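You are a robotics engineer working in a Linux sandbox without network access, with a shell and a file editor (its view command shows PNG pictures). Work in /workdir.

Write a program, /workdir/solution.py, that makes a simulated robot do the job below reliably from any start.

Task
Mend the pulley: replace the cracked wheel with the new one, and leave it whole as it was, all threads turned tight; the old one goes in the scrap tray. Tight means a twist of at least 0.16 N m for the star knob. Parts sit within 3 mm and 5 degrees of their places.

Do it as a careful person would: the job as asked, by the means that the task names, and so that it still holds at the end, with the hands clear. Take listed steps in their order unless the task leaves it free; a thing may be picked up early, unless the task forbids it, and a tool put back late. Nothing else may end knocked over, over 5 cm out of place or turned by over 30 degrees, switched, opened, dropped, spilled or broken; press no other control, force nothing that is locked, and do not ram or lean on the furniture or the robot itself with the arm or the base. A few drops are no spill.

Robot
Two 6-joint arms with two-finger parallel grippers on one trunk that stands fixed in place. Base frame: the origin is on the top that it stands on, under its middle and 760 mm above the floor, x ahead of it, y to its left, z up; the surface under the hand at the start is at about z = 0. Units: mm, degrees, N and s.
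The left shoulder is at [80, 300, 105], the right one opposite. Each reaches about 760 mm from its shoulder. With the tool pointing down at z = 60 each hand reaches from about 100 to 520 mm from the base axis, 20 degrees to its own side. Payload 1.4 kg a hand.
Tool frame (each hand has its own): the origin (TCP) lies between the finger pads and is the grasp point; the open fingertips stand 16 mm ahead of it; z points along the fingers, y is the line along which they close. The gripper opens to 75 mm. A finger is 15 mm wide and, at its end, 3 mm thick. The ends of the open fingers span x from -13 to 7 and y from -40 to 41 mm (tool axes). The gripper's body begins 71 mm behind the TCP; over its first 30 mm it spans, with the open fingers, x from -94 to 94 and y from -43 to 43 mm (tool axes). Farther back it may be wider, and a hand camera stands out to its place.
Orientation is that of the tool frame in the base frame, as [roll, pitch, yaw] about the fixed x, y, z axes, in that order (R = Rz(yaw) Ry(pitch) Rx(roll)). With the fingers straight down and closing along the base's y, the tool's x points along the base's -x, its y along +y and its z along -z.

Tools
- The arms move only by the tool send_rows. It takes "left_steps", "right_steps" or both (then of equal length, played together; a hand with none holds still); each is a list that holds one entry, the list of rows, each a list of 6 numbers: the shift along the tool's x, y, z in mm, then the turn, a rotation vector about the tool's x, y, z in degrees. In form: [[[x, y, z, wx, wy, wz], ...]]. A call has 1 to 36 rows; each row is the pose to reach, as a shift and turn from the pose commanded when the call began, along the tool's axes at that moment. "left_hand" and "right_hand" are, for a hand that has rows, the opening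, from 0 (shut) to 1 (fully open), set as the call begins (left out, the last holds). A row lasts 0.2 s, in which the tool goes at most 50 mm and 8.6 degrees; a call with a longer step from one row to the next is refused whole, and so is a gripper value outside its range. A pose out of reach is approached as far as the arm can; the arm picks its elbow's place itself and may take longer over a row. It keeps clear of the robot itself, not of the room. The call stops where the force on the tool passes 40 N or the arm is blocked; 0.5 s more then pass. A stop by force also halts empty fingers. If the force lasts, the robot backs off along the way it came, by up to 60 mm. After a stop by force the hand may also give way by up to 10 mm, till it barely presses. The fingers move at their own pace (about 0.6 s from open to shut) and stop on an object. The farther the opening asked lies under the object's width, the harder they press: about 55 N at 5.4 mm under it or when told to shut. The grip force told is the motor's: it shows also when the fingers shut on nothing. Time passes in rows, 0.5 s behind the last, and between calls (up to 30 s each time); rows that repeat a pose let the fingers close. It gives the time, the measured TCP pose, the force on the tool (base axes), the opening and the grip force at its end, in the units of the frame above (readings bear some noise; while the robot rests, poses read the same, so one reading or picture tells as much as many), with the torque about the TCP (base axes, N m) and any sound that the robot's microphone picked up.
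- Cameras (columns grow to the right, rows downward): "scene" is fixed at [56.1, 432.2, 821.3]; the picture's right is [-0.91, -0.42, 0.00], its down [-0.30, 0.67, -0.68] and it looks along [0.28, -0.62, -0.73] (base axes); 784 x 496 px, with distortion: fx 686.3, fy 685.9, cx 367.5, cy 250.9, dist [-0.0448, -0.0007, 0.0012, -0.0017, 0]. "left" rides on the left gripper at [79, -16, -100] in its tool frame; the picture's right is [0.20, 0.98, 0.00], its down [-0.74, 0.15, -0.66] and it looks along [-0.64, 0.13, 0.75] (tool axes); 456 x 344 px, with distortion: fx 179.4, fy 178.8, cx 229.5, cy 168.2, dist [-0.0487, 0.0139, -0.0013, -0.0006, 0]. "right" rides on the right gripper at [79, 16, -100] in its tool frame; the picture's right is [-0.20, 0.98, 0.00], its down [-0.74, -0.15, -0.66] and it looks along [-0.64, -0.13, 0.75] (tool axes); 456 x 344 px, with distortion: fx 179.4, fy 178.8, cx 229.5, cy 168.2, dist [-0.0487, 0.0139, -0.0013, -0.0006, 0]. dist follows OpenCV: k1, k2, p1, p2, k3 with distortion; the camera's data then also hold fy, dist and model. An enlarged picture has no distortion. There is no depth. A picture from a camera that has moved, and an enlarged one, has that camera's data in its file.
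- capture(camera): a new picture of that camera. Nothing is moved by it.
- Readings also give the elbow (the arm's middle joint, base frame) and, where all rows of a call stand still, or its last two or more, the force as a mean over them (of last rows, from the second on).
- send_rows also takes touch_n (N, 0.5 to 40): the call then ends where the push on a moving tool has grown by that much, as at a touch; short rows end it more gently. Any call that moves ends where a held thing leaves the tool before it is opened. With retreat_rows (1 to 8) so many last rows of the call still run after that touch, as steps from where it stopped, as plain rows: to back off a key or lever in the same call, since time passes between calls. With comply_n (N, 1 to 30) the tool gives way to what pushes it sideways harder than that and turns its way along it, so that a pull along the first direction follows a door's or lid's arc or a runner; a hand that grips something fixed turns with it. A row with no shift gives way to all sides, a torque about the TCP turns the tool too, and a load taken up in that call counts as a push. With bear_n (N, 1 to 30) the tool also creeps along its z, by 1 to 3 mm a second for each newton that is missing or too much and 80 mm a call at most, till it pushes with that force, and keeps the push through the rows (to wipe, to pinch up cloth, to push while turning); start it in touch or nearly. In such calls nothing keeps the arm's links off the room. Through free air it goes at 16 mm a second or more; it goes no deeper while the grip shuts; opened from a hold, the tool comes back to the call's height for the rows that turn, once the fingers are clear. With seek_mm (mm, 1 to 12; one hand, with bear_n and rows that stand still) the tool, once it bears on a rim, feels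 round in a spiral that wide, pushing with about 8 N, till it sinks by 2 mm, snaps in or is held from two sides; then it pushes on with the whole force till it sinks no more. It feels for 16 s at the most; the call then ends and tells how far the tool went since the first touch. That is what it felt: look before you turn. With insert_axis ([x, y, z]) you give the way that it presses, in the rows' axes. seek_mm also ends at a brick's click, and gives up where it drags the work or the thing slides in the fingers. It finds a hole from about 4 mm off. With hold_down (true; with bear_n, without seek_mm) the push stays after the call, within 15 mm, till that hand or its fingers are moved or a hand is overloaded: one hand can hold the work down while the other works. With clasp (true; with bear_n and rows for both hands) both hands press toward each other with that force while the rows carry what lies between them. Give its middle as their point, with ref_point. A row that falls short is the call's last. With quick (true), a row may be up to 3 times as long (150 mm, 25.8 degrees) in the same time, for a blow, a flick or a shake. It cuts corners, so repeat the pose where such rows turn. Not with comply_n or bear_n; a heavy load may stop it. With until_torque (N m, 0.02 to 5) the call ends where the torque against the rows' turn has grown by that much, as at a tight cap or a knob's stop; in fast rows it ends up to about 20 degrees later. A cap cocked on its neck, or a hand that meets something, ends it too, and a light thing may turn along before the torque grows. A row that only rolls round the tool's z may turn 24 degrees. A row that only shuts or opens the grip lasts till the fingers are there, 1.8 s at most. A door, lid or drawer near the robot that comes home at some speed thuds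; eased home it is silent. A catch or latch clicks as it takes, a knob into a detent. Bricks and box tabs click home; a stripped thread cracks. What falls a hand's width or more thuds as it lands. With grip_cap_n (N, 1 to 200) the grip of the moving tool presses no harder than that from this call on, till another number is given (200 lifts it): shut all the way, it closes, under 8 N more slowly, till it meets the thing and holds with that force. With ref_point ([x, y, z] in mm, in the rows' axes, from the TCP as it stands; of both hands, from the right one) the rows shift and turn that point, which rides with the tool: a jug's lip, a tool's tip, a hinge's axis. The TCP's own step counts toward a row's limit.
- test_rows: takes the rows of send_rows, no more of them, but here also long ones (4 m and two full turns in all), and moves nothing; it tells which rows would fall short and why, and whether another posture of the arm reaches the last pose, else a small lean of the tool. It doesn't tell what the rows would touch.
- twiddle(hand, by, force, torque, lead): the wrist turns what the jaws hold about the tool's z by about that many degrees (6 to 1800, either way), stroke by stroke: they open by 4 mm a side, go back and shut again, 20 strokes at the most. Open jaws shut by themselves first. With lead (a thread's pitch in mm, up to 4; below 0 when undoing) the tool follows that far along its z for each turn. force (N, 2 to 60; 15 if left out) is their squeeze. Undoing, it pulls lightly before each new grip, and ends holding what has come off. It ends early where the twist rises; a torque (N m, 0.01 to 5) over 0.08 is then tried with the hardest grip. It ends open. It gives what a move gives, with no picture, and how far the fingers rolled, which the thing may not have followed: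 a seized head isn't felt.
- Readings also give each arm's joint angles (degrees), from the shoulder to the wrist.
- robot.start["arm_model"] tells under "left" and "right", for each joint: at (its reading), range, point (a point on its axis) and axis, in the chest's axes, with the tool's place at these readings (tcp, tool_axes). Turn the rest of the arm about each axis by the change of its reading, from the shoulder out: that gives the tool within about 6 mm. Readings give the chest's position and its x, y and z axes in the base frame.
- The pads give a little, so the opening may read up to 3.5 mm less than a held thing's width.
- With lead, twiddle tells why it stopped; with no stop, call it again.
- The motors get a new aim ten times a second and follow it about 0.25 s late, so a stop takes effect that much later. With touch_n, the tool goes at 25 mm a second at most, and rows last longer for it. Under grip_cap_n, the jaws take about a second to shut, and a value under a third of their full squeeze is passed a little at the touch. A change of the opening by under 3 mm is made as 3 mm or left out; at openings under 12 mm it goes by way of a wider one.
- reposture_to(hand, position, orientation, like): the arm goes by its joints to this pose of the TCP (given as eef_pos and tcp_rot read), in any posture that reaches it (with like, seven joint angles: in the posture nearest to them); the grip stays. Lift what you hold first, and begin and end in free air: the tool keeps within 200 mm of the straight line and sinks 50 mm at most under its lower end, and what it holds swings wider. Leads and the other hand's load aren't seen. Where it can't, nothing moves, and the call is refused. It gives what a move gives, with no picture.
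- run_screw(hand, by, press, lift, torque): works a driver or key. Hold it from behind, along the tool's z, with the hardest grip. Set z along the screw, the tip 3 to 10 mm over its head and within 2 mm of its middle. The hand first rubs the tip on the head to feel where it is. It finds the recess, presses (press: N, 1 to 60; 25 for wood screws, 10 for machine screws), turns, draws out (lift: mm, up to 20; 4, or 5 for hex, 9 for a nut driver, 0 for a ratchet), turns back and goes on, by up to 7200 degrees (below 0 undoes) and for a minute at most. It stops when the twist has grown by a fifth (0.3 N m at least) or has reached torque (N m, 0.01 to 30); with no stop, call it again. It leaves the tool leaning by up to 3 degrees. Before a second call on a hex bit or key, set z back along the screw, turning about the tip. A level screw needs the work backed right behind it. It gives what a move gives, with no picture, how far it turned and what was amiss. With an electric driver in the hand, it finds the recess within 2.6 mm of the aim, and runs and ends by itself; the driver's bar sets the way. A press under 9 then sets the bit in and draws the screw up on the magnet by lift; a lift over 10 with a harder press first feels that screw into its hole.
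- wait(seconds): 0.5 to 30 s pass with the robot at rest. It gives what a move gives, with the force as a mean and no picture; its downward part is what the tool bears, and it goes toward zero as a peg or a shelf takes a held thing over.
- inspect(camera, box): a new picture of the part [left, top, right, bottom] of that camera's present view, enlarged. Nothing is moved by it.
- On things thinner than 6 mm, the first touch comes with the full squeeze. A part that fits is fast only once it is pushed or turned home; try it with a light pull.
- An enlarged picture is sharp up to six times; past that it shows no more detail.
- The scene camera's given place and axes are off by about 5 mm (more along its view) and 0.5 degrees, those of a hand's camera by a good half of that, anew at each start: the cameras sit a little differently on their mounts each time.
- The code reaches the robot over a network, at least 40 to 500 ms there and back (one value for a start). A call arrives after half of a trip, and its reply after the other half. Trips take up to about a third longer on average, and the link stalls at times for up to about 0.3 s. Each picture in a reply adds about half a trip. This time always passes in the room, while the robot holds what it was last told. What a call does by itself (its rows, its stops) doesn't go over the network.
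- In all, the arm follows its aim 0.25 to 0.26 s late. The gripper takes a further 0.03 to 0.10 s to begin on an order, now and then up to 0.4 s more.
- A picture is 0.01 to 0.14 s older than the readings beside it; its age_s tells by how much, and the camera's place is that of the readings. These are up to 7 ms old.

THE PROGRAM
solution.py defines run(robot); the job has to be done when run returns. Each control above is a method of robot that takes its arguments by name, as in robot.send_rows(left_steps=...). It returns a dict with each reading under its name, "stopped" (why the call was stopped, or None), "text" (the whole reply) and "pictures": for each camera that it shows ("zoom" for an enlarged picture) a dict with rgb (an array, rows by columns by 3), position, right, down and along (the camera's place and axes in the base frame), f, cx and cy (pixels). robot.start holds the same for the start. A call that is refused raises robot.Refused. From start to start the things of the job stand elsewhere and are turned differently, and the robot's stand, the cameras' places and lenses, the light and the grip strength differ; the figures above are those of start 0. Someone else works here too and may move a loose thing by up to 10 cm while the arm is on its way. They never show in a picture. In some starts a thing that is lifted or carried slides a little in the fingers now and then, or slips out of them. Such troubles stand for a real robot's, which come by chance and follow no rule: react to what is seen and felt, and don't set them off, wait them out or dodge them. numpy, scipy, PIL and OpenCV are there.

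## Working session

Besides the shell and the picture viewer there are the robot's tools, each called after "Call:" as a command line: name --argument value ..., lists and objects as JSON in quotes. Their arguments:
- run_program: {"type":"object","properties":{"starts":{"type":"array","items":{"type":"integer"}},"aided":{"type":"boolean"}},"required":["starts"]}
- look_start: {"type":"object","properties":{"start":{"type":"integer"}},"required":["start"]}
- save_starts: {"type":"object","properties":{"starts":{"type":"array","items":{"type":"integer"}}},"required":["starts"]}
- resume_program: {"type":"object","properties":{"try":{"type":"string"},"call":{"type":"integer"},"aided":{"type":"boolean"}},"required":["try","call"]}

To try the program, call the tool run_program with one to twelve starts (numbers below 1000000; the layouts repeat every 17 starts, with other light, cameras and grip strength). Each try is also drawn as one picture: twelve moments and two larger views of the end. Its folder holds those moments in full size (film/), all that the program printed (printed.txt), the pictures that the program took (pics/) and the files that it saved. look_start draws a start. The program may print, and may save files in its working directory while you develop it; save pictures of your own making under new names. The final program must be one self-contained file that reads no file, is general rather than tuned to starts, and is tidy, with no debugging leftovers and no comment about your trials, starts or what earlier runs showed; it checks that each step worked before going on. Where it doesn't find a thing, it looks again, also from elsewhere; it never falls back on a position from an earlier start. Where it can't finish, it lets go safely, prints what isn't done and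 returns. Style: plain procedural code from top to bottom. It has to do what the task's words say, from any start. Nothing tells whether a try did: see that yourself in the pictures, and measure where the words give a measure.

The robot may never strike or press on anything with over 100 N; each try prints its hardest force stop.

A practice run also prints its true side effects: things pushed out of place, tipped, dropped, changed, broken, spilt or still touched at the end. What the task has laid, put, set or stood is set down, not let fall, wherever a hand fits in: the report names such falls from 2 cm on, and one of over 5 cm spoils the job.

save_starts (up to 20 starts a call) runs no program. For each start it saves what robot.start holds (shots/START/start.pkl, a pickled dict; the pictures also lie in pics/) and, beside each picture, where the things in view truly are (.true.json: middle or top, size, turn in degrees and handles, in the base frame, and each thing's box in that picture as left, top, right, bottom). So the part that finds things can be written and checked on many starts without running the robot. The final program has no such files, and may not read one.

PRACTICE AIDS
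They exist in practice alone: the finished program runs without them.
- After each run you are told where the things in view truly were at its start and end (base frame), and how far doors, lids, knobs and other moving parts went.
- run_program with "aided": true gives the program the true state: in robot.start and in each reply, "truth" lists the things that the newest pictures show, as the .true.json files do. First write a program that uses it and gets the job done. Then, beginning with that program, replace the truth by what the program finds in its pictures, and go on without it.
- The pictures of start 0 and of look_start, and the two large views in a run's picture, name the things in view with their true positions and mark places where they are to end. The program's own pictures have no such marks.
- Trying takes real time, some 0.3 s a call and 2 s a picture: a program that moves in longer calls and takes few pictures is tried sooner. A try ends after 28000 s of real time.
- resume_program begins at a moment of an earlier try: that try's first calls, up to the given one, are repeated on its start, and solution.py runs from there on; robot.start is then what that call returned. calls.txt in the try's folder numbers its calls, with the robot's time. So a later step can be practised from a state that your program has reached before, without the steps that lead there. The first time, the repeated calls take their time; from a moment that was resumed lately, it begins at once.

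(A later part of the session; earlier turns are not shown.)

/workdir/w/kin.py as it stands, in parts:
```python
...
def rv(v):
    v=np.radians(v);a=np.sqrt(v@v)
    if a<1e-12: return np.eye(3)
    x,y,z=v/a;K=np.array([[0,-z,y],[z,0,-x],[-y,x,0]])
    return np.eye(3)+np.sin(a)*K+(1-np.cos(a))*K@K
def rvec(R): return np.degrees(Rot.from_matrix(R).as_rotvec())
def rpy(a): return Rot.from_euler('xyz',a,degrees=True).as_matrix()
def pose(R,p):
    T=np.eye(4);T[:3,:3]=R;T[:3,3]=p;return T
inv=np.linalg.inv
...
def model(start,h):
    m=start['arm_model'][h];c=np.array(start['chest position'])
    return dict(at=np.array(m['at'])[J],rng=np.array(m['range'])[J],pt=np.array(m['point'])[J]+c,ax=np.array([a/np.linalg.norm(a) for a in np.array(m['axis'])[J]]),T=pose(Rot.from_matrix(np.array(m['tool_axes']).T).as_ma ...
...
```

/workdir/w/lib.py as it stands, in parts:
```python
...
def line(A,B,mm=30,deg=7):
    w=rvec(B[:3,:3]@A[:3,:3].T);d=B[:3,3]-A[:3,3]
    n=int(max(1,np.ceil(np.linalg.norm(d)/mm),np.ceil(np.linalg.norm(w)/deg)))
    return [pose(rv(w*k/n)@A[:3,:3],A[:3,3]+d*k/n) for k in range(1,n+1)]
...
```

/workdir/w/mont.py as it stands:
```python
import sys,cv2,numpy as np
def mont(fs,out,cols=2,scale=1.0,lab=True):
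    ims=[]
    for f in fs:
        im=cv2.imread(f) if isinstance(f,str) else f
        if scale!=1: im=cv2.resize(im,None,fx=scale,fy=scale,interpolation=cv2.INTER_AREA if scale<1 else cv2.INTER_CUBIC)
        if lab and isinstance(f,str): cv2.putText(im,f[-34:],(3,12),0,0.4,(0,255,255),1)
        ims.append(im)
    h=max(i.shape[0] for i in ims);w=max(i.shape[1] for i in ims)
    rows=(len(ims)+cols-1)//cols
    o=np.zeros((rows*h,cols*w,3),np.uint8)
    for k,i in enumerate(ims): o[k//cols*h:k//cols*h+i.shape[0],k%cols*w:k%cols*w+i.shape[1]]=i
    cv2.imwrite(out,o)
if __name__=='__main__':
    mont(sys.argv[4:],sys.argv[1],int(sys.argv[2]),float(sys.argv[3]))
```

```bash
cd /workdir; ls runs/003_start4 | tr '\n' ' '; head -38 runs/003_start4/printed.txt | cut -c1-170;  python3 w/mont.py w/a.png 3 1 runs/003_start4/pics/0{01,02,03,10,11,12,13,14,15,16,17,18}_*.png
```

```text
calls.txt film film.png log.pkl pics printed.txt solution.py /workdir/runs/003_start4
 t=1.6 m [ 326.2 -251.9  149.3   28.6   13.8    0.1] m-c [-3.8 -1.9 -0.7 -1.4 -1.2  0.1] F [0.9, -0.5, 1.0] T [-0.03, 0.02, 0.0] g 74.9 0.1 
margin 22.56636399169672
 t=3.9 m [370.2 -36.1 149.7  45.7  20.5   0.1] m-c [ 0.2  1.9 -0.3  0.7  0.5  0.1] F [-2.6, -1.4, -1.6] T [-0.01, -0.02, 0.04] g 74.9 0.1 
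 t=5.5 m [370.6 -36.  149.9  45.6  20.4  -0. ] m-c [ 0.6  2.  -0.1  0.6  0.4 -0. ] F [-2.44, -2.02, -1.43] T [0.04, -0.01, 0.04] g 74.9 0.1 
margin 13.183917027572889
 t=8.2 m [371.7 -38.8 150.5  88.4  19.9  -0.7] m-c [ 1.7 -0.8  0.5 -1.6 -0.1 -0.7] F [-3.3, -1.6, -2.4] T [-0.01, -0.05, -0.01] g 74.9 0.0 
 t=9.8 m [371.1 -38.2 149.9  89.5  20.1  -0.6] m-c [ 1.1 -0.2 -0.1 -0.5  0.1 -0.6] F [-2.6, -1.66, -1.6] T [-0.05, -0.05, -0.03] g 74.9 0.1 
margin 16.404824841429175
 t=13.8 m [371.  -36.4 150.5   1.6  20.    0.6] m-c [1.  1.6 0.5 1.6 0.  0.6] F [-1.9, -2.9, -1.6] T [0.03, 0.0, 0.03] g 74.9 0.1 
 t=15.4 m [370.5 -37.1 150.4   0.3  19.9   0.5] m-c [ 0.5  0.9  0.4  0.3 -0.1  0.5] F [-0.41, -1.04, -0.29] T [0.03, 0.02, 0.04] g 74.9 0.1 
margin 13.965581957631827
 t=18.1 m [344.5 -64.6 138.9  43.3  10.3  -0.5] m-c [ 2.8  1.7 -1.1 -1.7  0.3 -0.5] F [-0.2, 0.2, -0.7] T [0.01, -0.03, -0.03] g 74.9 0.0 
 t=19.7 m [343.8 -64.7 139.   44.5  10.2  -0.2] m-c [ 2.1  1.6 -1.  -0.5  0.2 -0.2] F [1.33, 1.8, 0.69] T [0.01, 0.0, -0.04] g 74.9 0.2 
margin 9.503645946662303
 t=22.1 m [ 348.5 -121.3  118.6   74.4    0.6   -0. ] m-c [ 0.3  4.  -1.4 -1.6  0.6 -0. ] F [1.2, 0.8, 0.7] T [0.05, -0.02, -0.02] g 74.9 0.1 
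 t=23.7 m [ 349.1 -122.2  118.8   75.6    0.4   -0. ] m-c [ 0.9  3.1 -1.2 -0.4  0.4 -0. ] F [0.92, 0.77, 0.85] T [0.04, -0.01, -0.05] g 74.9 0.0 
margin 10.608843378920781
 t=27.6 m [312.3 -22.  129.8 -12.    9.6   0.3] m-c [ 0.5  1.5 -0.2  2.  -0.4  0.3] F [-2.5, -1.8, -1.3] T [0.0, -0.02, 0.01] g 74.9 0.0 
 t=29.3 m [312.6 -21.7 130.1 -13.5   9.8   0.3] m-c [ 0.8  1.8  0.1  0.5 -0.2  0.3] F [-0.6, -1.13, -0.17] T [0.03, 0.01, 0.04] g 74.9 0.1 
base t=34.0 m [368.1 -39.5 148.2  44.6  19.2  -0.3] m-c [-1.9 -1.5 -1.8 -0.4 -0.8 -0.3] F [1.04, 1.24, 0.4] T [-0.01, 0.01, -0.04] g 74.9 0.0 
ax0 1 t=35.1 m [369.1 -39.6 148.5  44.6  19.3  -0.3] m-c [-1.9 -1.6 -1.5 -0.4 -0.7 -0.3] F [-0.9, -1.0, -1.7] T [0.01, 0.01, -0.06] g 74.9 0.0 
ax0 2 t=36.1 m [370.3 -39.2 150.   44.6  19.6  -0.3] m-c [-1.7 -1.2  0.  -0.4 -0.4 -0.3] F [-1.6, -1.3, -0.8] T [0.0, 0.02, 0.0] g 74.9 0.1 
ax0 3 t=37.2 m [372.2 -38.9 150.5  44.6  19.8  -0.3] m-c [-0.8 -0.9  0.5 -0.4 -0.2 -0.3] F [-1.9, -1.7, -0.2] T [-0.04, 0.03, -0.04] g 74.9 0.0 
ax0 4 t=38.2 m [373.6 -39.2 151.2  44.6  19.9  -0.3] m-c [-0.4 -1.2  1.2 -0.4 -0.1 -0.3] F [-2.0, -2.6, 0.0] T [-0.04, -0.03, -0.04] g 74.9 0.2 
ax0 6 t=39.3 m [374.9 -38.6 150.5  44.6  19.9  -0.3] m-c [-1.1 -0.6  0.5 -0.4 -0.1 -0.3] F [-3.1, -0.9, -0.9] T [-0.02, -0.01, -0.04] g 74.9 0.1 
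ax0 5 t=40.4 m [375.  -38.6 150.5  44.6  19.9  -0.3] m-c [ 0.  -0.6  0.5 -0.4 -0.1 -0.3] F [-2.6, -1.2, -1.7] T [0.0, -0.02, -0.02] g 74.9 0.1 
ax0 4 t=41.4 m [373.8 -39.1 149.3  44.6  19.7  -0.3] m-c [-0.2 -1.1 -0.7 -0.4 -0.3 -0.3] F [1.4, 1.6, 0.8] T [-0.05, 0.0, 0.0] g 74.9 0.1 
ax0 3 t=42.5 m [373.8 -39.1 149.3  44.6  19.7  -0.3] m-c [ 0.8 -1.1 -0.7 -0.4 -0.3 -0.3] F [1.2, 1.3, 1.5] T [-0.03, 0.02, -0.02] g 74.9 0.1 
ax0 2 t=43.5 m [371.9 -39.3 147.6  44.7  19.4  -0.3] m-c [-0.1 -1.3 -2.4 -0.3 -0.6 -0.3] F [2.8, 1.8, 1.1] T [-0.05, -0.01, -0.01] g 74.9 0.1 
ax0 0 t=44.6 m [370.1 -39.6 148.1  44.8  19.3  -0.3] m-c [ 0.1 -1.6 -1.9 -0.2 -0.7 -0.3] F [1.7, 2.9, 1.3] T [-0.06, 0.01, 0.01] g 74.9 0.0 
ax1 1 t=45.7 m [369.9 -39.7 147.5  44.8  19.2  -0.3] m-c [-0.1 -2.7 -2.5 -0.2 -0.8 -0.3] F [2.7, 2.7, 2.0] T [-0.03, 0.0, 0.02] g 74.9 0.0 
ax1 2 t=46.8 m [369.6 -38.1 148.2  45.   19.4  -0.3] m-c [-0.4 -2.1 -1.8  0.  -0.6 -0.3] F [-0.8, -1.6, -2.4] T [-0.02, 0.03, 0.01] g 74.9 0.1 
ax1 3 t=47.9 m [370.3 -36.2 150.6  45.1  19.8  -0.3] m-c [ 0.3 -1.2  0.6  0.1 -0.2 -0.3] F [-1.7, -1.3, -1.8] T [0.0, -0.02, 0.01] g 74.9 0.1 
ax1 4 t=48.9 m [370.3 -36.1 150.6  45.1  19.8  -0.3] m-c [ 0.3 -2.1  0.6  0.1 -0.2 -0.3] F [-2.3, -1.1, -1.9] T [0.03, -0.01, -0.01] g 74.9 0.0 
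ax1 6 t=50.0 m [370.4 -33.5 151.   45.4  20.1  -0.4] m-c [ 0.4 -1.5  1.   0.4  0.1 -0.4] F [-3.7, -1.8, -1.4] T [-0.01, -0.02, 0.07] g 74.9 0.0 
ax1 5 t=51.0 m [370.2 -34.2 150.5  45.4  19.9  -0.3] m-c [ 0.2 -1.2  0.5  0.4 -0.1 -0.3] F [-0.6, 0.0, -0.2] T [0.01, 0.01, -0.03] g 74.9 0.0 
ax1 4 t=52.1 m [370.3 -35.  149.9  45.3  19.8  -0.3] m-c [ 0.3 -1.  -0.1  0.3 -0.2 -0.3] F [0.9, 0.3, 0.2] T [0.03, -0.01, -0.01] g 74.9 0.0 [ WARN:0@0.013] global loadsave.cpp:275 findDecoder imread_('runs/003_start4/pics/001_*.png'): can't open/read file: check file path/integrity
[ WARN:0@0.013] global loadsave.cpp:275 findDecoder imread_('runs/003_start4/pics/002_*.png'): can't open/read file: check file path/integrity
[ WARN:0@0.013] global loadsave.cpp:275 findDecoder imread_('runs/003_start4/pics/003_*.png'): can't open/read file: check file path/integrity
[ WARN:0@0.033] global loadsave.cpp:275 findDecoder imread_('runs/003_start4/pics/013_*.png'): can't open/read file: check file path/integrity
[ WARN:0@0.033] global loadsave.cpp:275 findDecoder imread_('runs/003_start4/pics/014_*.png'): can't open/read file: check file path/integrity
[ WARN:0@0.033] global loadsave.cpp:275 findDecoder imread_('runs/003_start4/pics/015_*.png'): can't open/read file: check file path/integrity
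Traceback (most recent call last):
  File "/workdir/w/mont.py", line 15, in <module>
    mont(sys.argv[4:],sys.argv[1],int(sys.argv[2]),float(sys.argv[3]))
    ~~~~^^^^^^^^^^^^^^^^^^^^^^^^^^^^^^^^^^^^^^^^^^^^^^^^^^^^^^^^^^^^^^
  File "/workdir/w/mont.py", line 9, in mont
    h=max(i.shape[0] for i in ims);w=max(i.shape[1] for i in ims)
  File "/workdir/w/mont.py", line 9, in <genexpr>
    h=max(i.shape[0] for i in ims);w=max(i.shape[1] for i in ims)
          ^^^^^^^
AttributeError: 'NoneType' object has no attribute 'shape'
```

View /workdir/w/a.png

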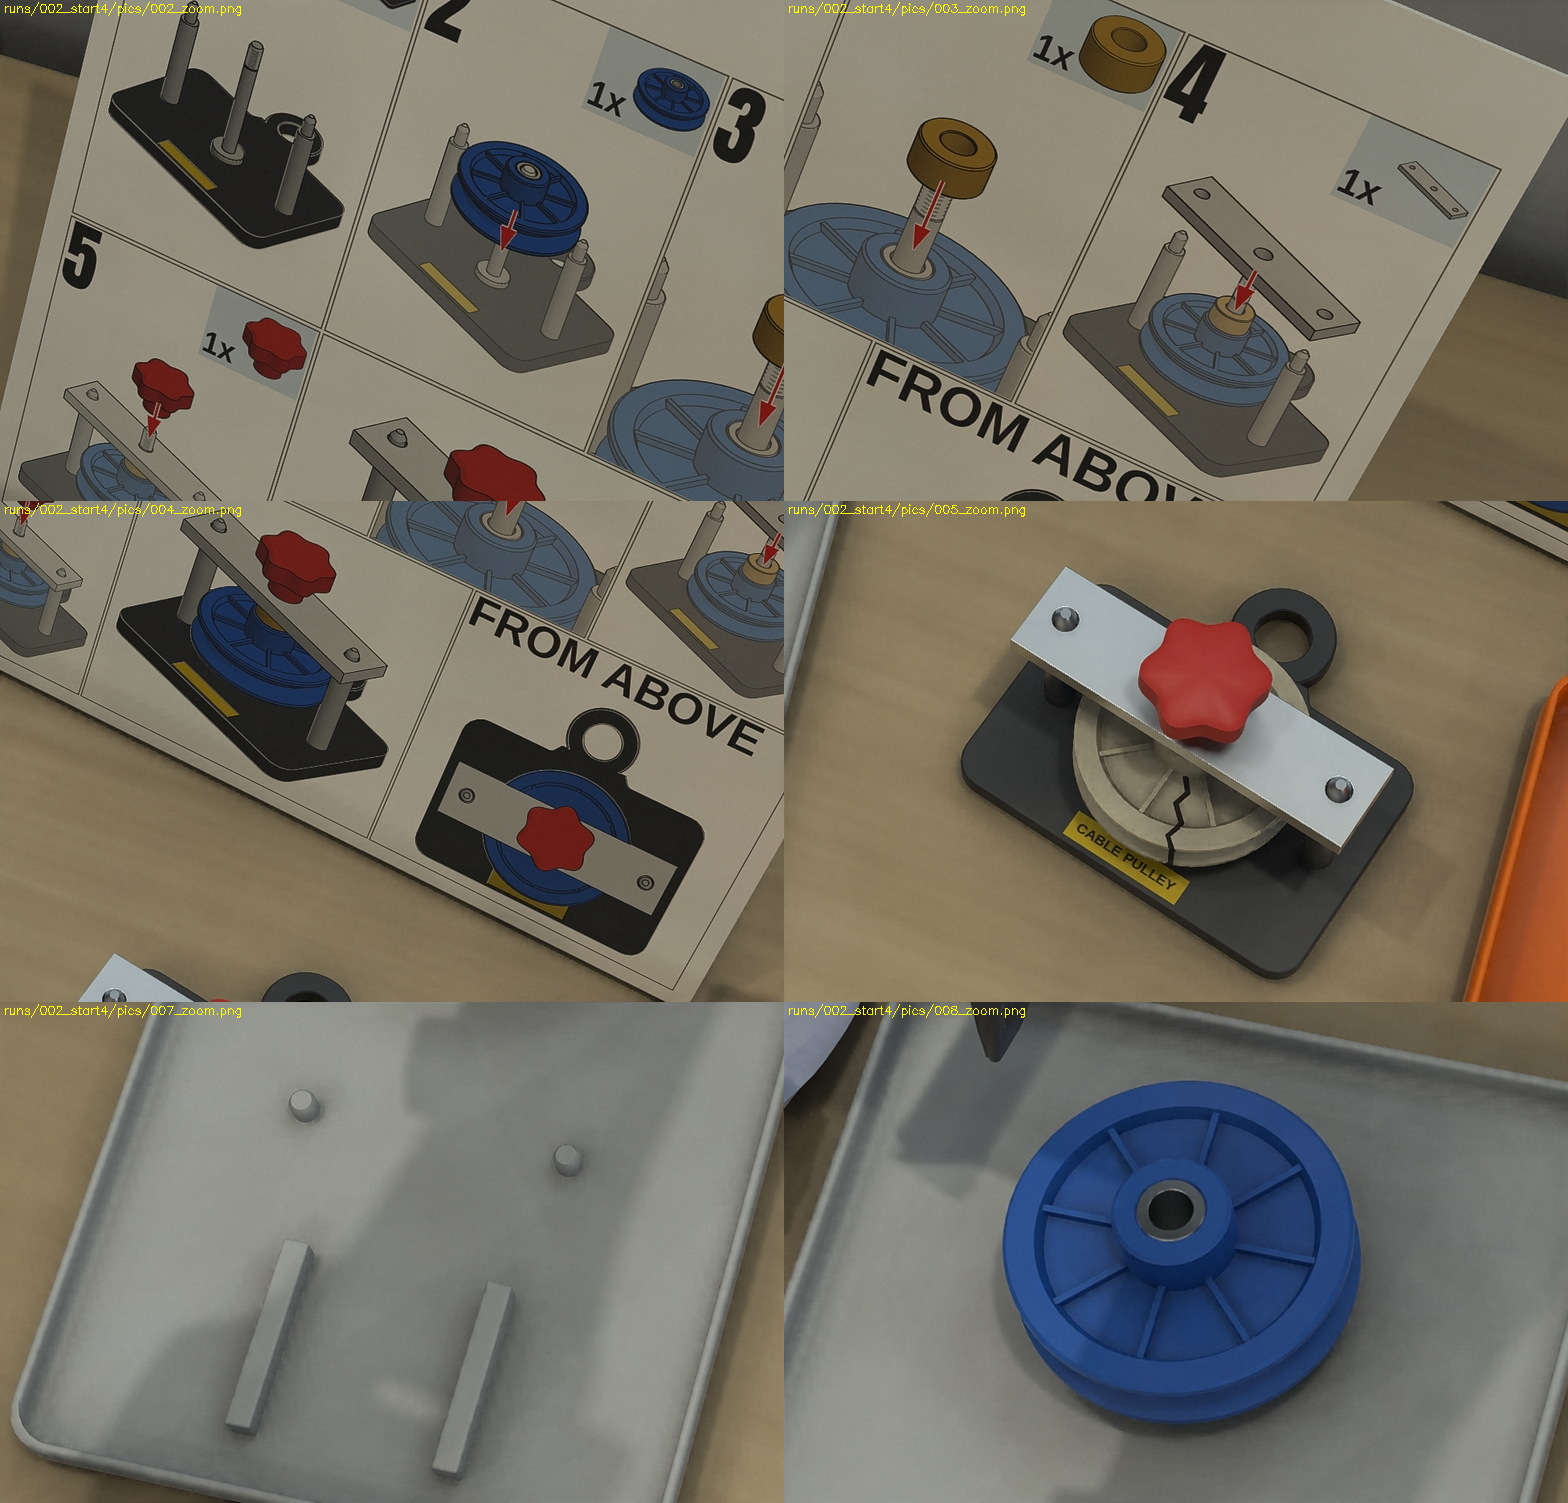

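```bash
cd /workdir; ls runs/003_start4/pics | grep png | tr '\n' ' '; cat > w/lv.py <<'E'
import sys,pickle,glob,cv2
sys.path.insert(0,'/workdir/w')
from mont import mont
def load(n): return pickle.load(open(glob.glob(f'/workdir/runs/{int(n):03d}_*')[0]+'/log.pkl','rb'))
if __name__=='__main__':
    L=load(sys.argv[1]);idx=[int(i) for i in sys.argv[4].split(',')] if len(sys.argv)>4 else range(len(L))
    ims=[]
    for i in idx:
        im=L[i]['pic']['rgb'][...,::-1].copy();cv2.putText(im,f"{i} {L[i]['cam']} {L[i]['tag']}",(3,14),0,0.5,(0,255,255),1);ims.append(im)
    mont(ims,'/workdir/w/a.png',int(sys.argv[2]),float(sys.argv[3]));print(len(L))
E
python3 w/lv.py 3 3 1 0,1,2,12,13,14,15,16,17
```

```text
000_left.png 000_right.png 000_scene.png 005_right.png 006_zoom.png 007_zoom.png 010_right.png 011_zoom.png 012_zoom.png 016_right.png 017_zoom.png 018_zoom.png 022_right.png 023_zoom.png 024_zoom.png 027_right.png 028_zoom.png 029_zoom.png 033_right.png 034_zoom.png 035_zoom.png 18
```

View /workdir/w/a.png

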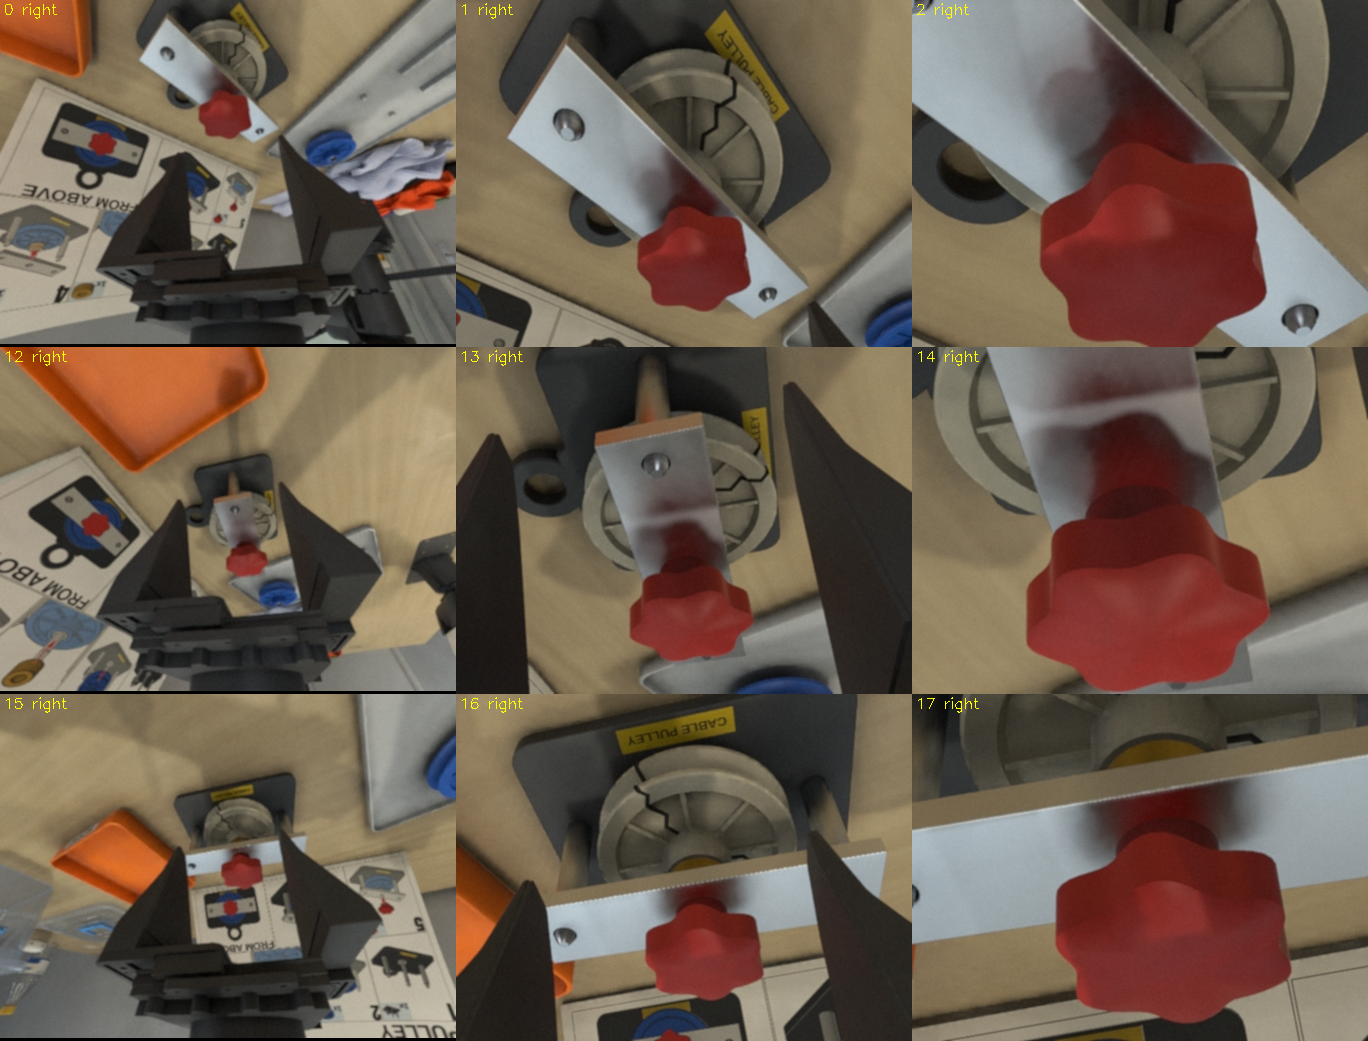

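```bash
cd /workdir; cat > w/rect.py <<'E'
import json,cv2,numpy as np,sys
sys.path.insert(0,'/workdir/w')
from kin import *
from mont import mont
def ld(f):
    p={k:np.array(v) if isinstance(v,list) else v for k,v in json.load(open(f+'.json')).items()};p['rgb']=cv2.imread(f+'.png')[...,::-1];return p
def proj(p,X):
    d=np.array(X,float)-p['position'];z=d@p['along']
    return np.stack([p['cx']+p['f']*(d@p['right'])/z,p['cy']+p['f']*(d@p['down'])/z],-1)
def rect(p,c,yaw,z,ru,rv_,s=4,grid=10):
    u,v=np.meshgrid(np.arange(ru[0],ru[1],1/s),np.arange(rv_[1],rv_[0],-1/s))
    X=np.stack([u,v,0*u+z],-1)@rv([0,0,yaw]).T+[c[0],c[1],0]
    m=proj(p,X).astype(np.float32);im=cv2.remap(np.ascontiguousarray(p['rgb'][...,::-1]),m[...,0],m[...,1],cv2.INTER_CUBIC)
    o=im.copy()
    for a in range(int(np.ceil(ru[0]/grid))*grid,ru[1],grid):
        x=int((a-ru[0])*s);cv2.line(o,(x,0),(x,im.shape[0]),(0,255,0),1)
        if a%(2*grid)==0:cv2.putText(im,str(a),(x,10),0,0.35,(255,255,255));cv2.putText(o,str(a),(x,10),0,0.35,(255,255,255))
    for a in range(int(np.ceil(rv_[0]/grid))*grid,rv_[1],grid):
        y=int((rv_[1]-a)*s);cv2.line(o,(0,y),(im.shape[1],y),(0,255,0),1)
        if a%(2*grid)==0:cv2.putText(im,str(a),(0,y),0,0.35,(255,255,255));cv2.putText(o,str(a),(0,y),0,0.35,(255,255,255))
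    return cv2.addWeighted(im,0.75,o,0.25,0)
if __name__=='__main__':
    d='/workdir/runs/002_start4/pics/'
    p=ld(d+'005_zoom');a=rect(p,[370,-38],-104,10,(-95,95),(-65,100));b=rect(p,[370,-38],-104,80,(-95,95),(-65,100))
    c=rect(ld(d+'006_zoom'),[322,214],-81,12,(-115,115),(-165,165),2.2);e=rect(ld(d+'008_zoom'),[396,225],-81,30,(-55,55),(-55,55),6)
    mont([a,b,c,e],'/workdir/w/a.png',2)
E
python3 w/rect.py
```

```text
(no output)
```

View /workdir/w/a.png

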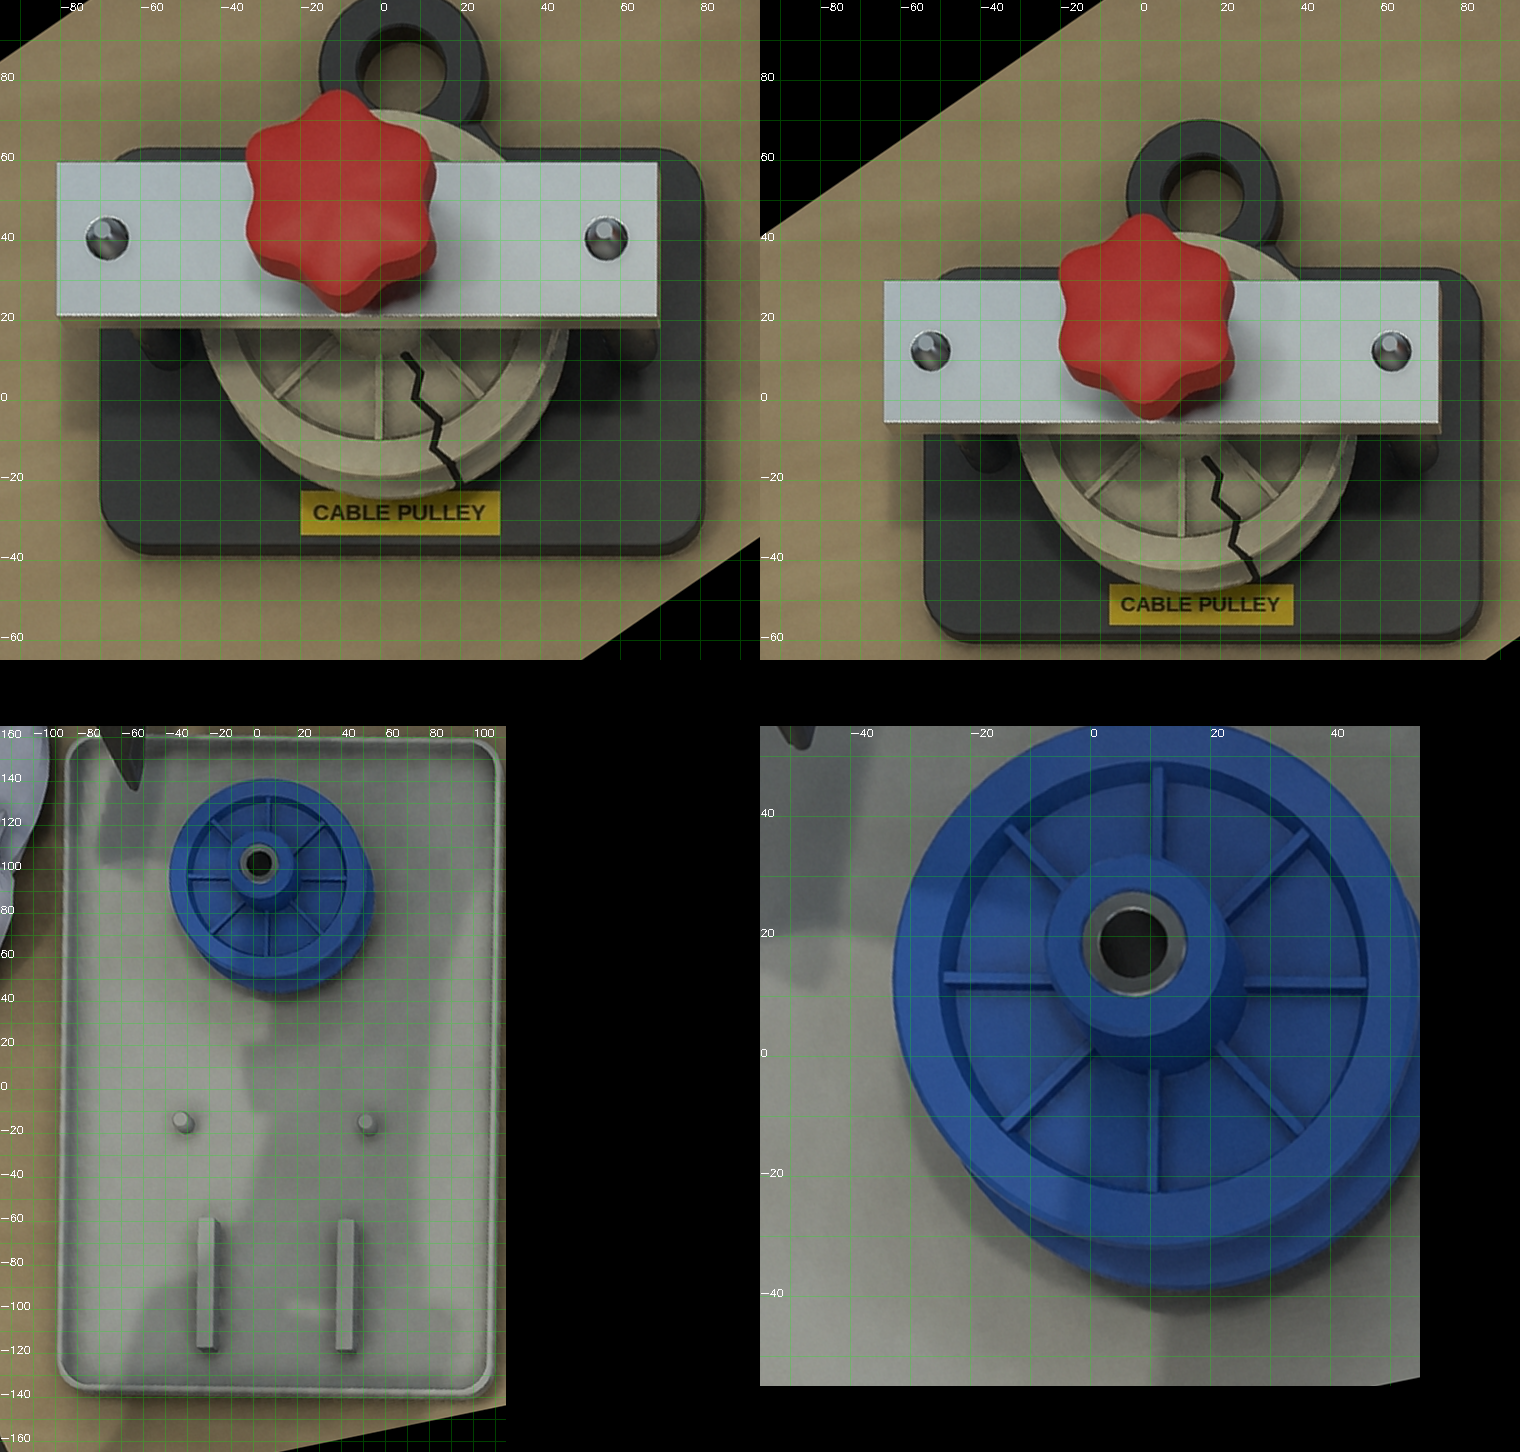

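```bash
cd /workdir; cat > w/vis.py <<'E'
import cv2,numpy as np
from kin import *
def apply(T,X): return np.asarray(X,float)@T[:3,:3].T+T[:3,3]
def project(pic,X):
    d=np.asarray(X,float)-pic['position'];z=np.maximum(d@pic['along'],1e-3)
    return np.stack([pic['cx']+pic['f']*(d@pic['right'])/z,pic['cy']+pic['f']*(d@pic['down'])/z],-1)
def circle(r,x=0,y=0,n=48):
    a=np.arange(n)*2*np.pi/n
    return np.c_[x+r*np.cos(a),y+r*np.sin(a)]
def oblong(w,h,x=0,y=0,r=0):
    if not r: return np.array([[w,h],[-w,h],[-w,-h],[w,-h]])/2+[x,y]
    arcs=circle(r,n=24)[np.arange(25)%24]
    return np.vstack([arcs[6*k:6*k+7]+c for k,c in enumerate(oblong(w-2*r,h-2*r,x,y))])
def loop(outline,z,step=3.):
    """Points and tangents along a closed level outline."""
    ring=np.vstack([outline,outline[:1]]);s=np.r_[0,np.cumsum(np.linalg.norm(np.diff(ring,axis=0),axis=1))]
    n=max(20,int(s[-1]/step));t=(np.arange(n)+.5)*s[-1]/n
    at=lambda t:np.c_[np.interp(t,s,ring[:,0]),np.interp(t,s,ring[:,1]),np.full(n,float(z))]
    d=at(t+.2)-at(t-.2)
    return np.c_[at(t),d/np.linalg.norm(d,axis=1)[:,None]]
def solid(outline,z0,z1,shrink=.35):
    e=np.roll(outline,-1,0)-outline;n=np.c_[e[:,1],-e[:,0]]/np.linalg.norm(e,axis=1)[:,None]
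    P=np.vstack([np.c_[n,0*n[:,0],(n*outline).sum(1)],[0,0,1,z1],[0,0,-1,-z0]]);P[:,3]-=shrink
    return P
def part(*pieces):
    m=dict(edges=[],solids=[],rods=[])
    for p in pieces:
        for k in p: m[k]+=p[k]
    return m
def slab(outline,z0,z1,rims=(0,1),step=3.):
    return dict(edges=[loop(outline,(z0,z1)[k],step) for k in rims],solids=[solid(outline,z0,z1)])
def rod(r,z0,z1,x=0,y=0,rims=(0,1),step=3.):
    return dict(edges=[loop(circle(r,x,y,120),(z0,z1)[k],step) for k in rims],solids=[solid(circle(r,x,y,24),z0,z1)],rods=[(x,y,r,z0,z1,step)])
def mark(outline,z,step=3.): return dict(edges=[loop(outline,z,step)])
def hidden(solids,eye,X):
    out=np.zeros(len(X),bool)
    for P in solids:
        a=P[:,3]-X@P[:,:3].T;b=(eye-X)@P[:,:3].T
        t=a/np.where(np.abs(b)<1e-9,1e-9,b)
        out|=np.maximum(np.where(b<0,t,0).max(1),0)<np.where(b>=0,t,1).min(1).clip(None,1)
    return out
def outline(pic,model,T,others=()):
    eye=apply(inv(T),pic['position']);E=list(model['edges'])
    for x,y,r,z0,z1,step in model['rods']:
        d=eye[:2]-[x,y];D=np.linalg.norm(d)
        if D>r:
            z=np.arange(z0+1,z1-.5,step)
            for a in np.arctan2(d[1],d[0])+np.array([1,-1])*np.arccos(r/D):
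                E.append(np.array([x+r*np.cos(a),y+r*np.sin(a),0,0,0,1])+np.outer(z,[0,0,1,0,0,0]))
    E=np.vstack(E);X=apply(T,E[:,:3]);uv=project(pic,X);h,w=pic['rgb'].shape[:2]
    E=E[(uv>3).all(1)&(uv<[w-4,h-4]).all(1)&((X-pic['position'])@pic['along']>20)]
    E=E[~hidden(model['solids'],eye,E[:,:3])]
    for m,U in others:
        E=E[~hidden(m['solids'],apply(inv(U),pic['position']),apply(inv(U)@T,E[:,:3]))]
    return E
def tones(pic):
    if 'tone' not in pic:
        pic['tone']=cv2.GaussianBlur(np.log(pic['rgb'].astype(np.float32)+25),(0,0),.8)
    return pic['tone']
def profiles(pic,uv,n,reach):
    s=np.arange(-reach-1,reach+1.1,.5);t=np.c_[-n[:,1],n[:,0]]
    v=0
    for k in(-2,0,2):
        m=(uv[:,None]+k*t[:,None]+s[:,None]*n[:,None]).astype(np.float32)
        v=v+cv2.remap(tones(pic),m[...,0],m[...,1],cv2.INTER_LINEAR,borderMode=cv2.BORDER_REPLICATE)/3
    d=v[:,4:]-v[:,:-4];grey=d.mean(2,keepdims=True)
    return s[2:-2],np.sqrt(grey[...,0]**2+3*((d-grey)**2).sum(2))
def normals(pic,T,E):
    X=apply(T,E[:,:3]);uv=project(pic,X);t=project(pic,X+.1*E[:,3:]@T[:3,:3].T)-uv
    return X,uv,np.c_[t[:,1],-t[:,0]]/(np.linalg.norm(t,axis=1)[:,None]+1e-12)
def nudge(T,x,c): return pose(rv(x[3:])@T[:3,:3],c+x[:3]+rv(x[3:])@(T[:3,3]-c))
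def refine(pics,model,T,prior,sigma,pivot,others=(),reaches=(10,7,5,3,2,2)):
    W=np.diag(1/np.square(sigma))
    for reach in reaches:
        found=[]
        for pic in pics:
            E=outline(pic,model,T,others)
            if len(E)<3: continue
            X,uv,n=normals(pic,T,E);s,g=profiles(pic,uv,n,reach+2)
            peak=(g[:,1:-1]>=g[:,:-2])&(g[:,1:-1]>g[:,2:])&(g[:,1:-1]>.035)
            at=s[1:-1]+.25*(g[:,:-2]-g[:,2:])/np.minimum(g[:,:-2]-2*g[:,1:-1]+g[:,2:],-1e-9)
            found.append((pic,E,n,(uv*n).sum(1)[:,None]+at*peak,peak*np.minimum(g[:,1:-1],.3)/.3))
        if not found: return T,0,W
        for _ in range(4):
            c=apply(T,pivot);H=W.copy();b=-W@np.r_[c-apply(prior,pivot),rvec(T[:3,:3]@prior[:3,:3].T)];good=[]
            spread=max(.7,reach*.4)
            for pic,E,n,at,strength in found:
                X=apply(T,E[:,:3]);d=at-(project(pic,X)*n).sum(1)[:,None]
                p=strength*np.exp(-.5*(d/spread)**2);k=np.arange(len(p)),p.argmax(1)
                w=p[k]/(p[k]+.15)*.3/spread**2
                r=X-pic['position'];z=(r@pic['along'])[:,None];a=n[:,:1]*pic['right']+n[:,1:]*pic['down']
                G=pic['f']/z*(a-(a*r).sum(1)[:,None]/z*pic['along']);A=np.c_[G,np.radians(np.cross(X-c,G))]
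                H+=A.T@(A*w[:,None]);b+=A.T@(w*d[k]);good.append(((np.abs(d)<1.3)&(strength>.15)).any(1))
            T=nudge(T,np.linalg.solve(H,b),c)
    return T,np.concatenate(good).mean(),H
def slide(pic,model,T,pivot,span,turns=(0,),others=(),top=3):
    """Shifts across the view that lay the model's edges best on the picture's."""
    c=apply(T,pivot);z=(c-pic['position'])@pic['along'];k=min(1,.55*z/pic['f'])
    tone=cv2.GaussianBlur(cv2.resize(tones(pic),None,fx=k,fy=k,interpolation=cv2.INTER_AREA),(0,0),.7)
    gx,gy=cv2.Sobel(tone,-1,1,0,scale=.25),cv2.Sobel(tone,-1,0,1,scale=.25);R=int(span*pic['f']*k/z)+1
    maps=[]
    for a in np.arange(12)*np.pi/12:
        def size(a):
            d=gx*np.cos(a)+gy*np.sin(a);grey=d.mean(2,keepdims=True)
            return np.sqrt(grey[...,0]**2+3*((d-grey)**2).sum(2))
        g=size(a);m=np.maximum(g-1.5*size(a+np.pi/2),0)/(g+.15)
        maps.append(np.pad(cv2.GaussianBlur(m,(0,0),.8),R+1))
    out=[]
    for turn in turns:
        U=nudge(T,np.r_[0,0,0,T[:3,2]*turn],c);E=outline(pic,model,U,others)
        if len(E)<10: continue
        _,uv,n=normals(pic,U,E);score=np.zeros((2*R+1,2*R+1),np.float32)
        for (u,v),a in zip(np.rint((uv+.5)*k-.5).astype(int)+1,np.rint(np.arctan2(n[:,1],n[:,0])*12/np.pi).astype(int)%12):
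            score+=maps[a][v:v+2*R+1,u:u+2*R+1]
        ys,xs=np.nonzero(score>=cv2.dilate(score,np.ones((5,5))))
        for i in np.argsort(-score[ys,xs])[:top]:
            ray=c-pic['position'];new=ray+((xs[i]-R)*pic['right']+(ys[i]-R)*pic['down'])*z/pic['f']/k
            out.append((score[ys[i],xs[i]]/len(E),nudge(U,np.r_[new-ray,0,0,0],c)))
    return [U for _,U in sorted(out,key=lambda o:-o[0])[:top]]
def draw(pic,things,s=2,others=()):
    im=cv2.resize(pic['rgb'][...,::-1],None,fx=s,fy=s,interpolation=cv2.INTER_CUBIC)
    for i,(m,T) in enumerate(things):
        E=outline(pic,m,T,[t for j,t in enumerate(things) if j!=i]+list(others))
        for u in project(pic,apply(T,E[:,:3])):
            cv2.circle(im,tuple(np.rint(((u+.5)*s-.5)*8).astype(int)),8,[(0,255,0),(255,0,255),(0,255,255),(255,255,0),(255,255,255)][i%5],-1,cv2.LINE_AA,3)
    return im
E
cat > w/mod.py <<'E'
from vis import *
def star(r0,amp,n=120):
    a=np.arange(n)*2*np.pi/n;r=r0+amp*np.cos(6*a)
    return np.c_[r*np.cos(a),r*np.sin(a)]
BLOCK=part(slab(oblong(152,100,r=12),0,10),mark(oblong(50,11,0,-41.7),10,2),rod(21,0,10,0,68,rims=(1,)),mark(circle(11.5,0,68),10),
   rod(7,10,72,58,0),rod(7,10,72,-58,0))
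COVER=part(slab(oblong(140,36),0,8),mark(circle(5.2,58),8),mark(circle(5.2,-58),8))
WHEEL=part(rod(44,0,3,rims=(0,)),rod(44,3,24,rims=(1,)),mark(circle(35),24),rod(15,20,44,rims=(1,)))
WHEEL['rods']=WHEEL['rods'][2:]
KNOB=part(rod(10,0,14,rims=(0,)),dict(edges=[loop(star(20.5,2.5),14,2),loop(star(20.5,2.5),26,2)],solids=[solid(circle(19,n=12),14,27)]))
def at(c,yaw,z=0): return pose(rv([0,0,yaw]),[c[0],c[1],z])
def moved(m,U):
    R,t=U[:3,:3],U[:3,3]
    return dict(edges=[np.c_[apply(U,e[:,:3]),e[:,3:]@R.T] for e in m['edges']],solids=[np.c_[P[:,:3]@R.T,P[:,3]+P[:,:3]@R.T@t] for P in m['solids']],rods=[(*apply(U,[x,y,0])[:2],r,z0+t[2],z1+t[2],s) for x,y,r,z0,z1,s in m['rods']])
def up(z,yaw=0): return at([0,0],yaw,z)
def blind(m): return dict(edges=[],rods=[],solids=m['solids'])
E
cat > w/t2.py <<'E'
import sys,time;sys.path.insert(0,'/workdir/w')
from mod import *
from lv import load
from mont import mont
np.set_printoptions(precision=2,suppress=True,linewidth=200)
L=load(3);T0=at([370,-38],-104)
M=part(BLOCK,moved(COVER,up(72)),moved(WHEEL,up(16)),blind(moved(KNOB,up(81))))
ims=[]
for i in range(1,18,3):
    p=L[i]['pic'];t=time.time();piv=np.array([0,0,50.])
    res=[refine([p],M,U,T0,[10,10,10,4,4,4],piv,reaches=(14,10,10,7,5,3,2,2)) for U in slide(p,M,T0,piv,20,(-4,0,4),top=5)]
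    T,q,H=max(res,key=lambda r:r[1])
    r=L[i]['r'];G=pose(rpy(r['right_tcp_rot']),r['right_eef_pos']);Gt=T0@inv(T)@G
    print(i,[round(r[1],2) for r in res],'dpos',Gt[:3,3]-G[:3,3],'drot',rvec(Gt[:3,:3]@G[:3,:3].T),'tool',rvec(G[:3,:3].T@Gt[:3,:3]),r['right_joint angles'],round(time.time()-t,2))
    ims.append(draw(p,[(M,T),(KNOB,T@up(81,30))],1.6))
mont(ims,'w/a.png',2)
E
python3 w/t2.py
```

```text
1 [np.float64(0.75), np.float64(0.75), np.float64(0.75), np.float64(0.19), np.float64(0.23)] dpos [-0.67 -2.84 -3.55] drot [-0.59  1.26 -0.48] tool [-0.29  1.3   0.61] [40.2, 21.3, 0.0, 73.4, 64.9, 88.1, -5.1] 0.49
4 [np.float64(0.64), np.float64(0.63), np.float64(0.54), np.float64(0.21), np.float64(0.16)] dpos [-1.86 -2.38 -3.4 ] drot [-0.86  1.14 -0.61] tool [-0.85  0.88  0.95] [38.5, 24.7, 0.0, 68.0, 73.9, 74.9, -49.1] 0.42
7 [np.float64(0.65), np.float64(0.64), np.float64(0.64), np.float64(0.2), np.float64(0.21)] dpos [ 0.78 -4.21 -3.01] drot [-0.41  1.34 -0.77] tool [0.64 1.34 0.6 ] [41.5, 23.8, 0.0, 69.4, 71.3, 102.6, 39.4] 0.36
10 [np.float64(0.68), np.float64(0.68), np.float64(0.68), np.float64(0.32), np.float64(0.24)] dpos [-1.25 -2.15 -2.6 ] drot [-0.94  1.36 -0.67] tool [-0.16  1.63  0.71] [39.9, 22.1, 0.0, 74.0, 73.7, 89.4, -4.5] 0.36
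13 [np.float64(0.57), np.float64(0.57), np.float64(0.57), np.float64(0.2), np.float64(0.22)] dpos [-1.76 -0.91 -2.04] drot [-0.62  1.02 -0.72] tool [-0.83  0.85  0.73] [36.2, 22.0, 0.0, 79.6, 78.1, 89.7, -39.4] 0.38
16 [np.float64(0.63), np.float64(0.63), np.float64(0.63), np.float64(0.38), np.float64(0.19)] dpos [ 1.84 -4.38 -1.8 ] drot [-0.37  1.93 -1.01] tool [0.97 1.79 0.87] [45.8, 23.4, 0.0, 74.0, 77.3, 98.3, 58.9] 0.37
```

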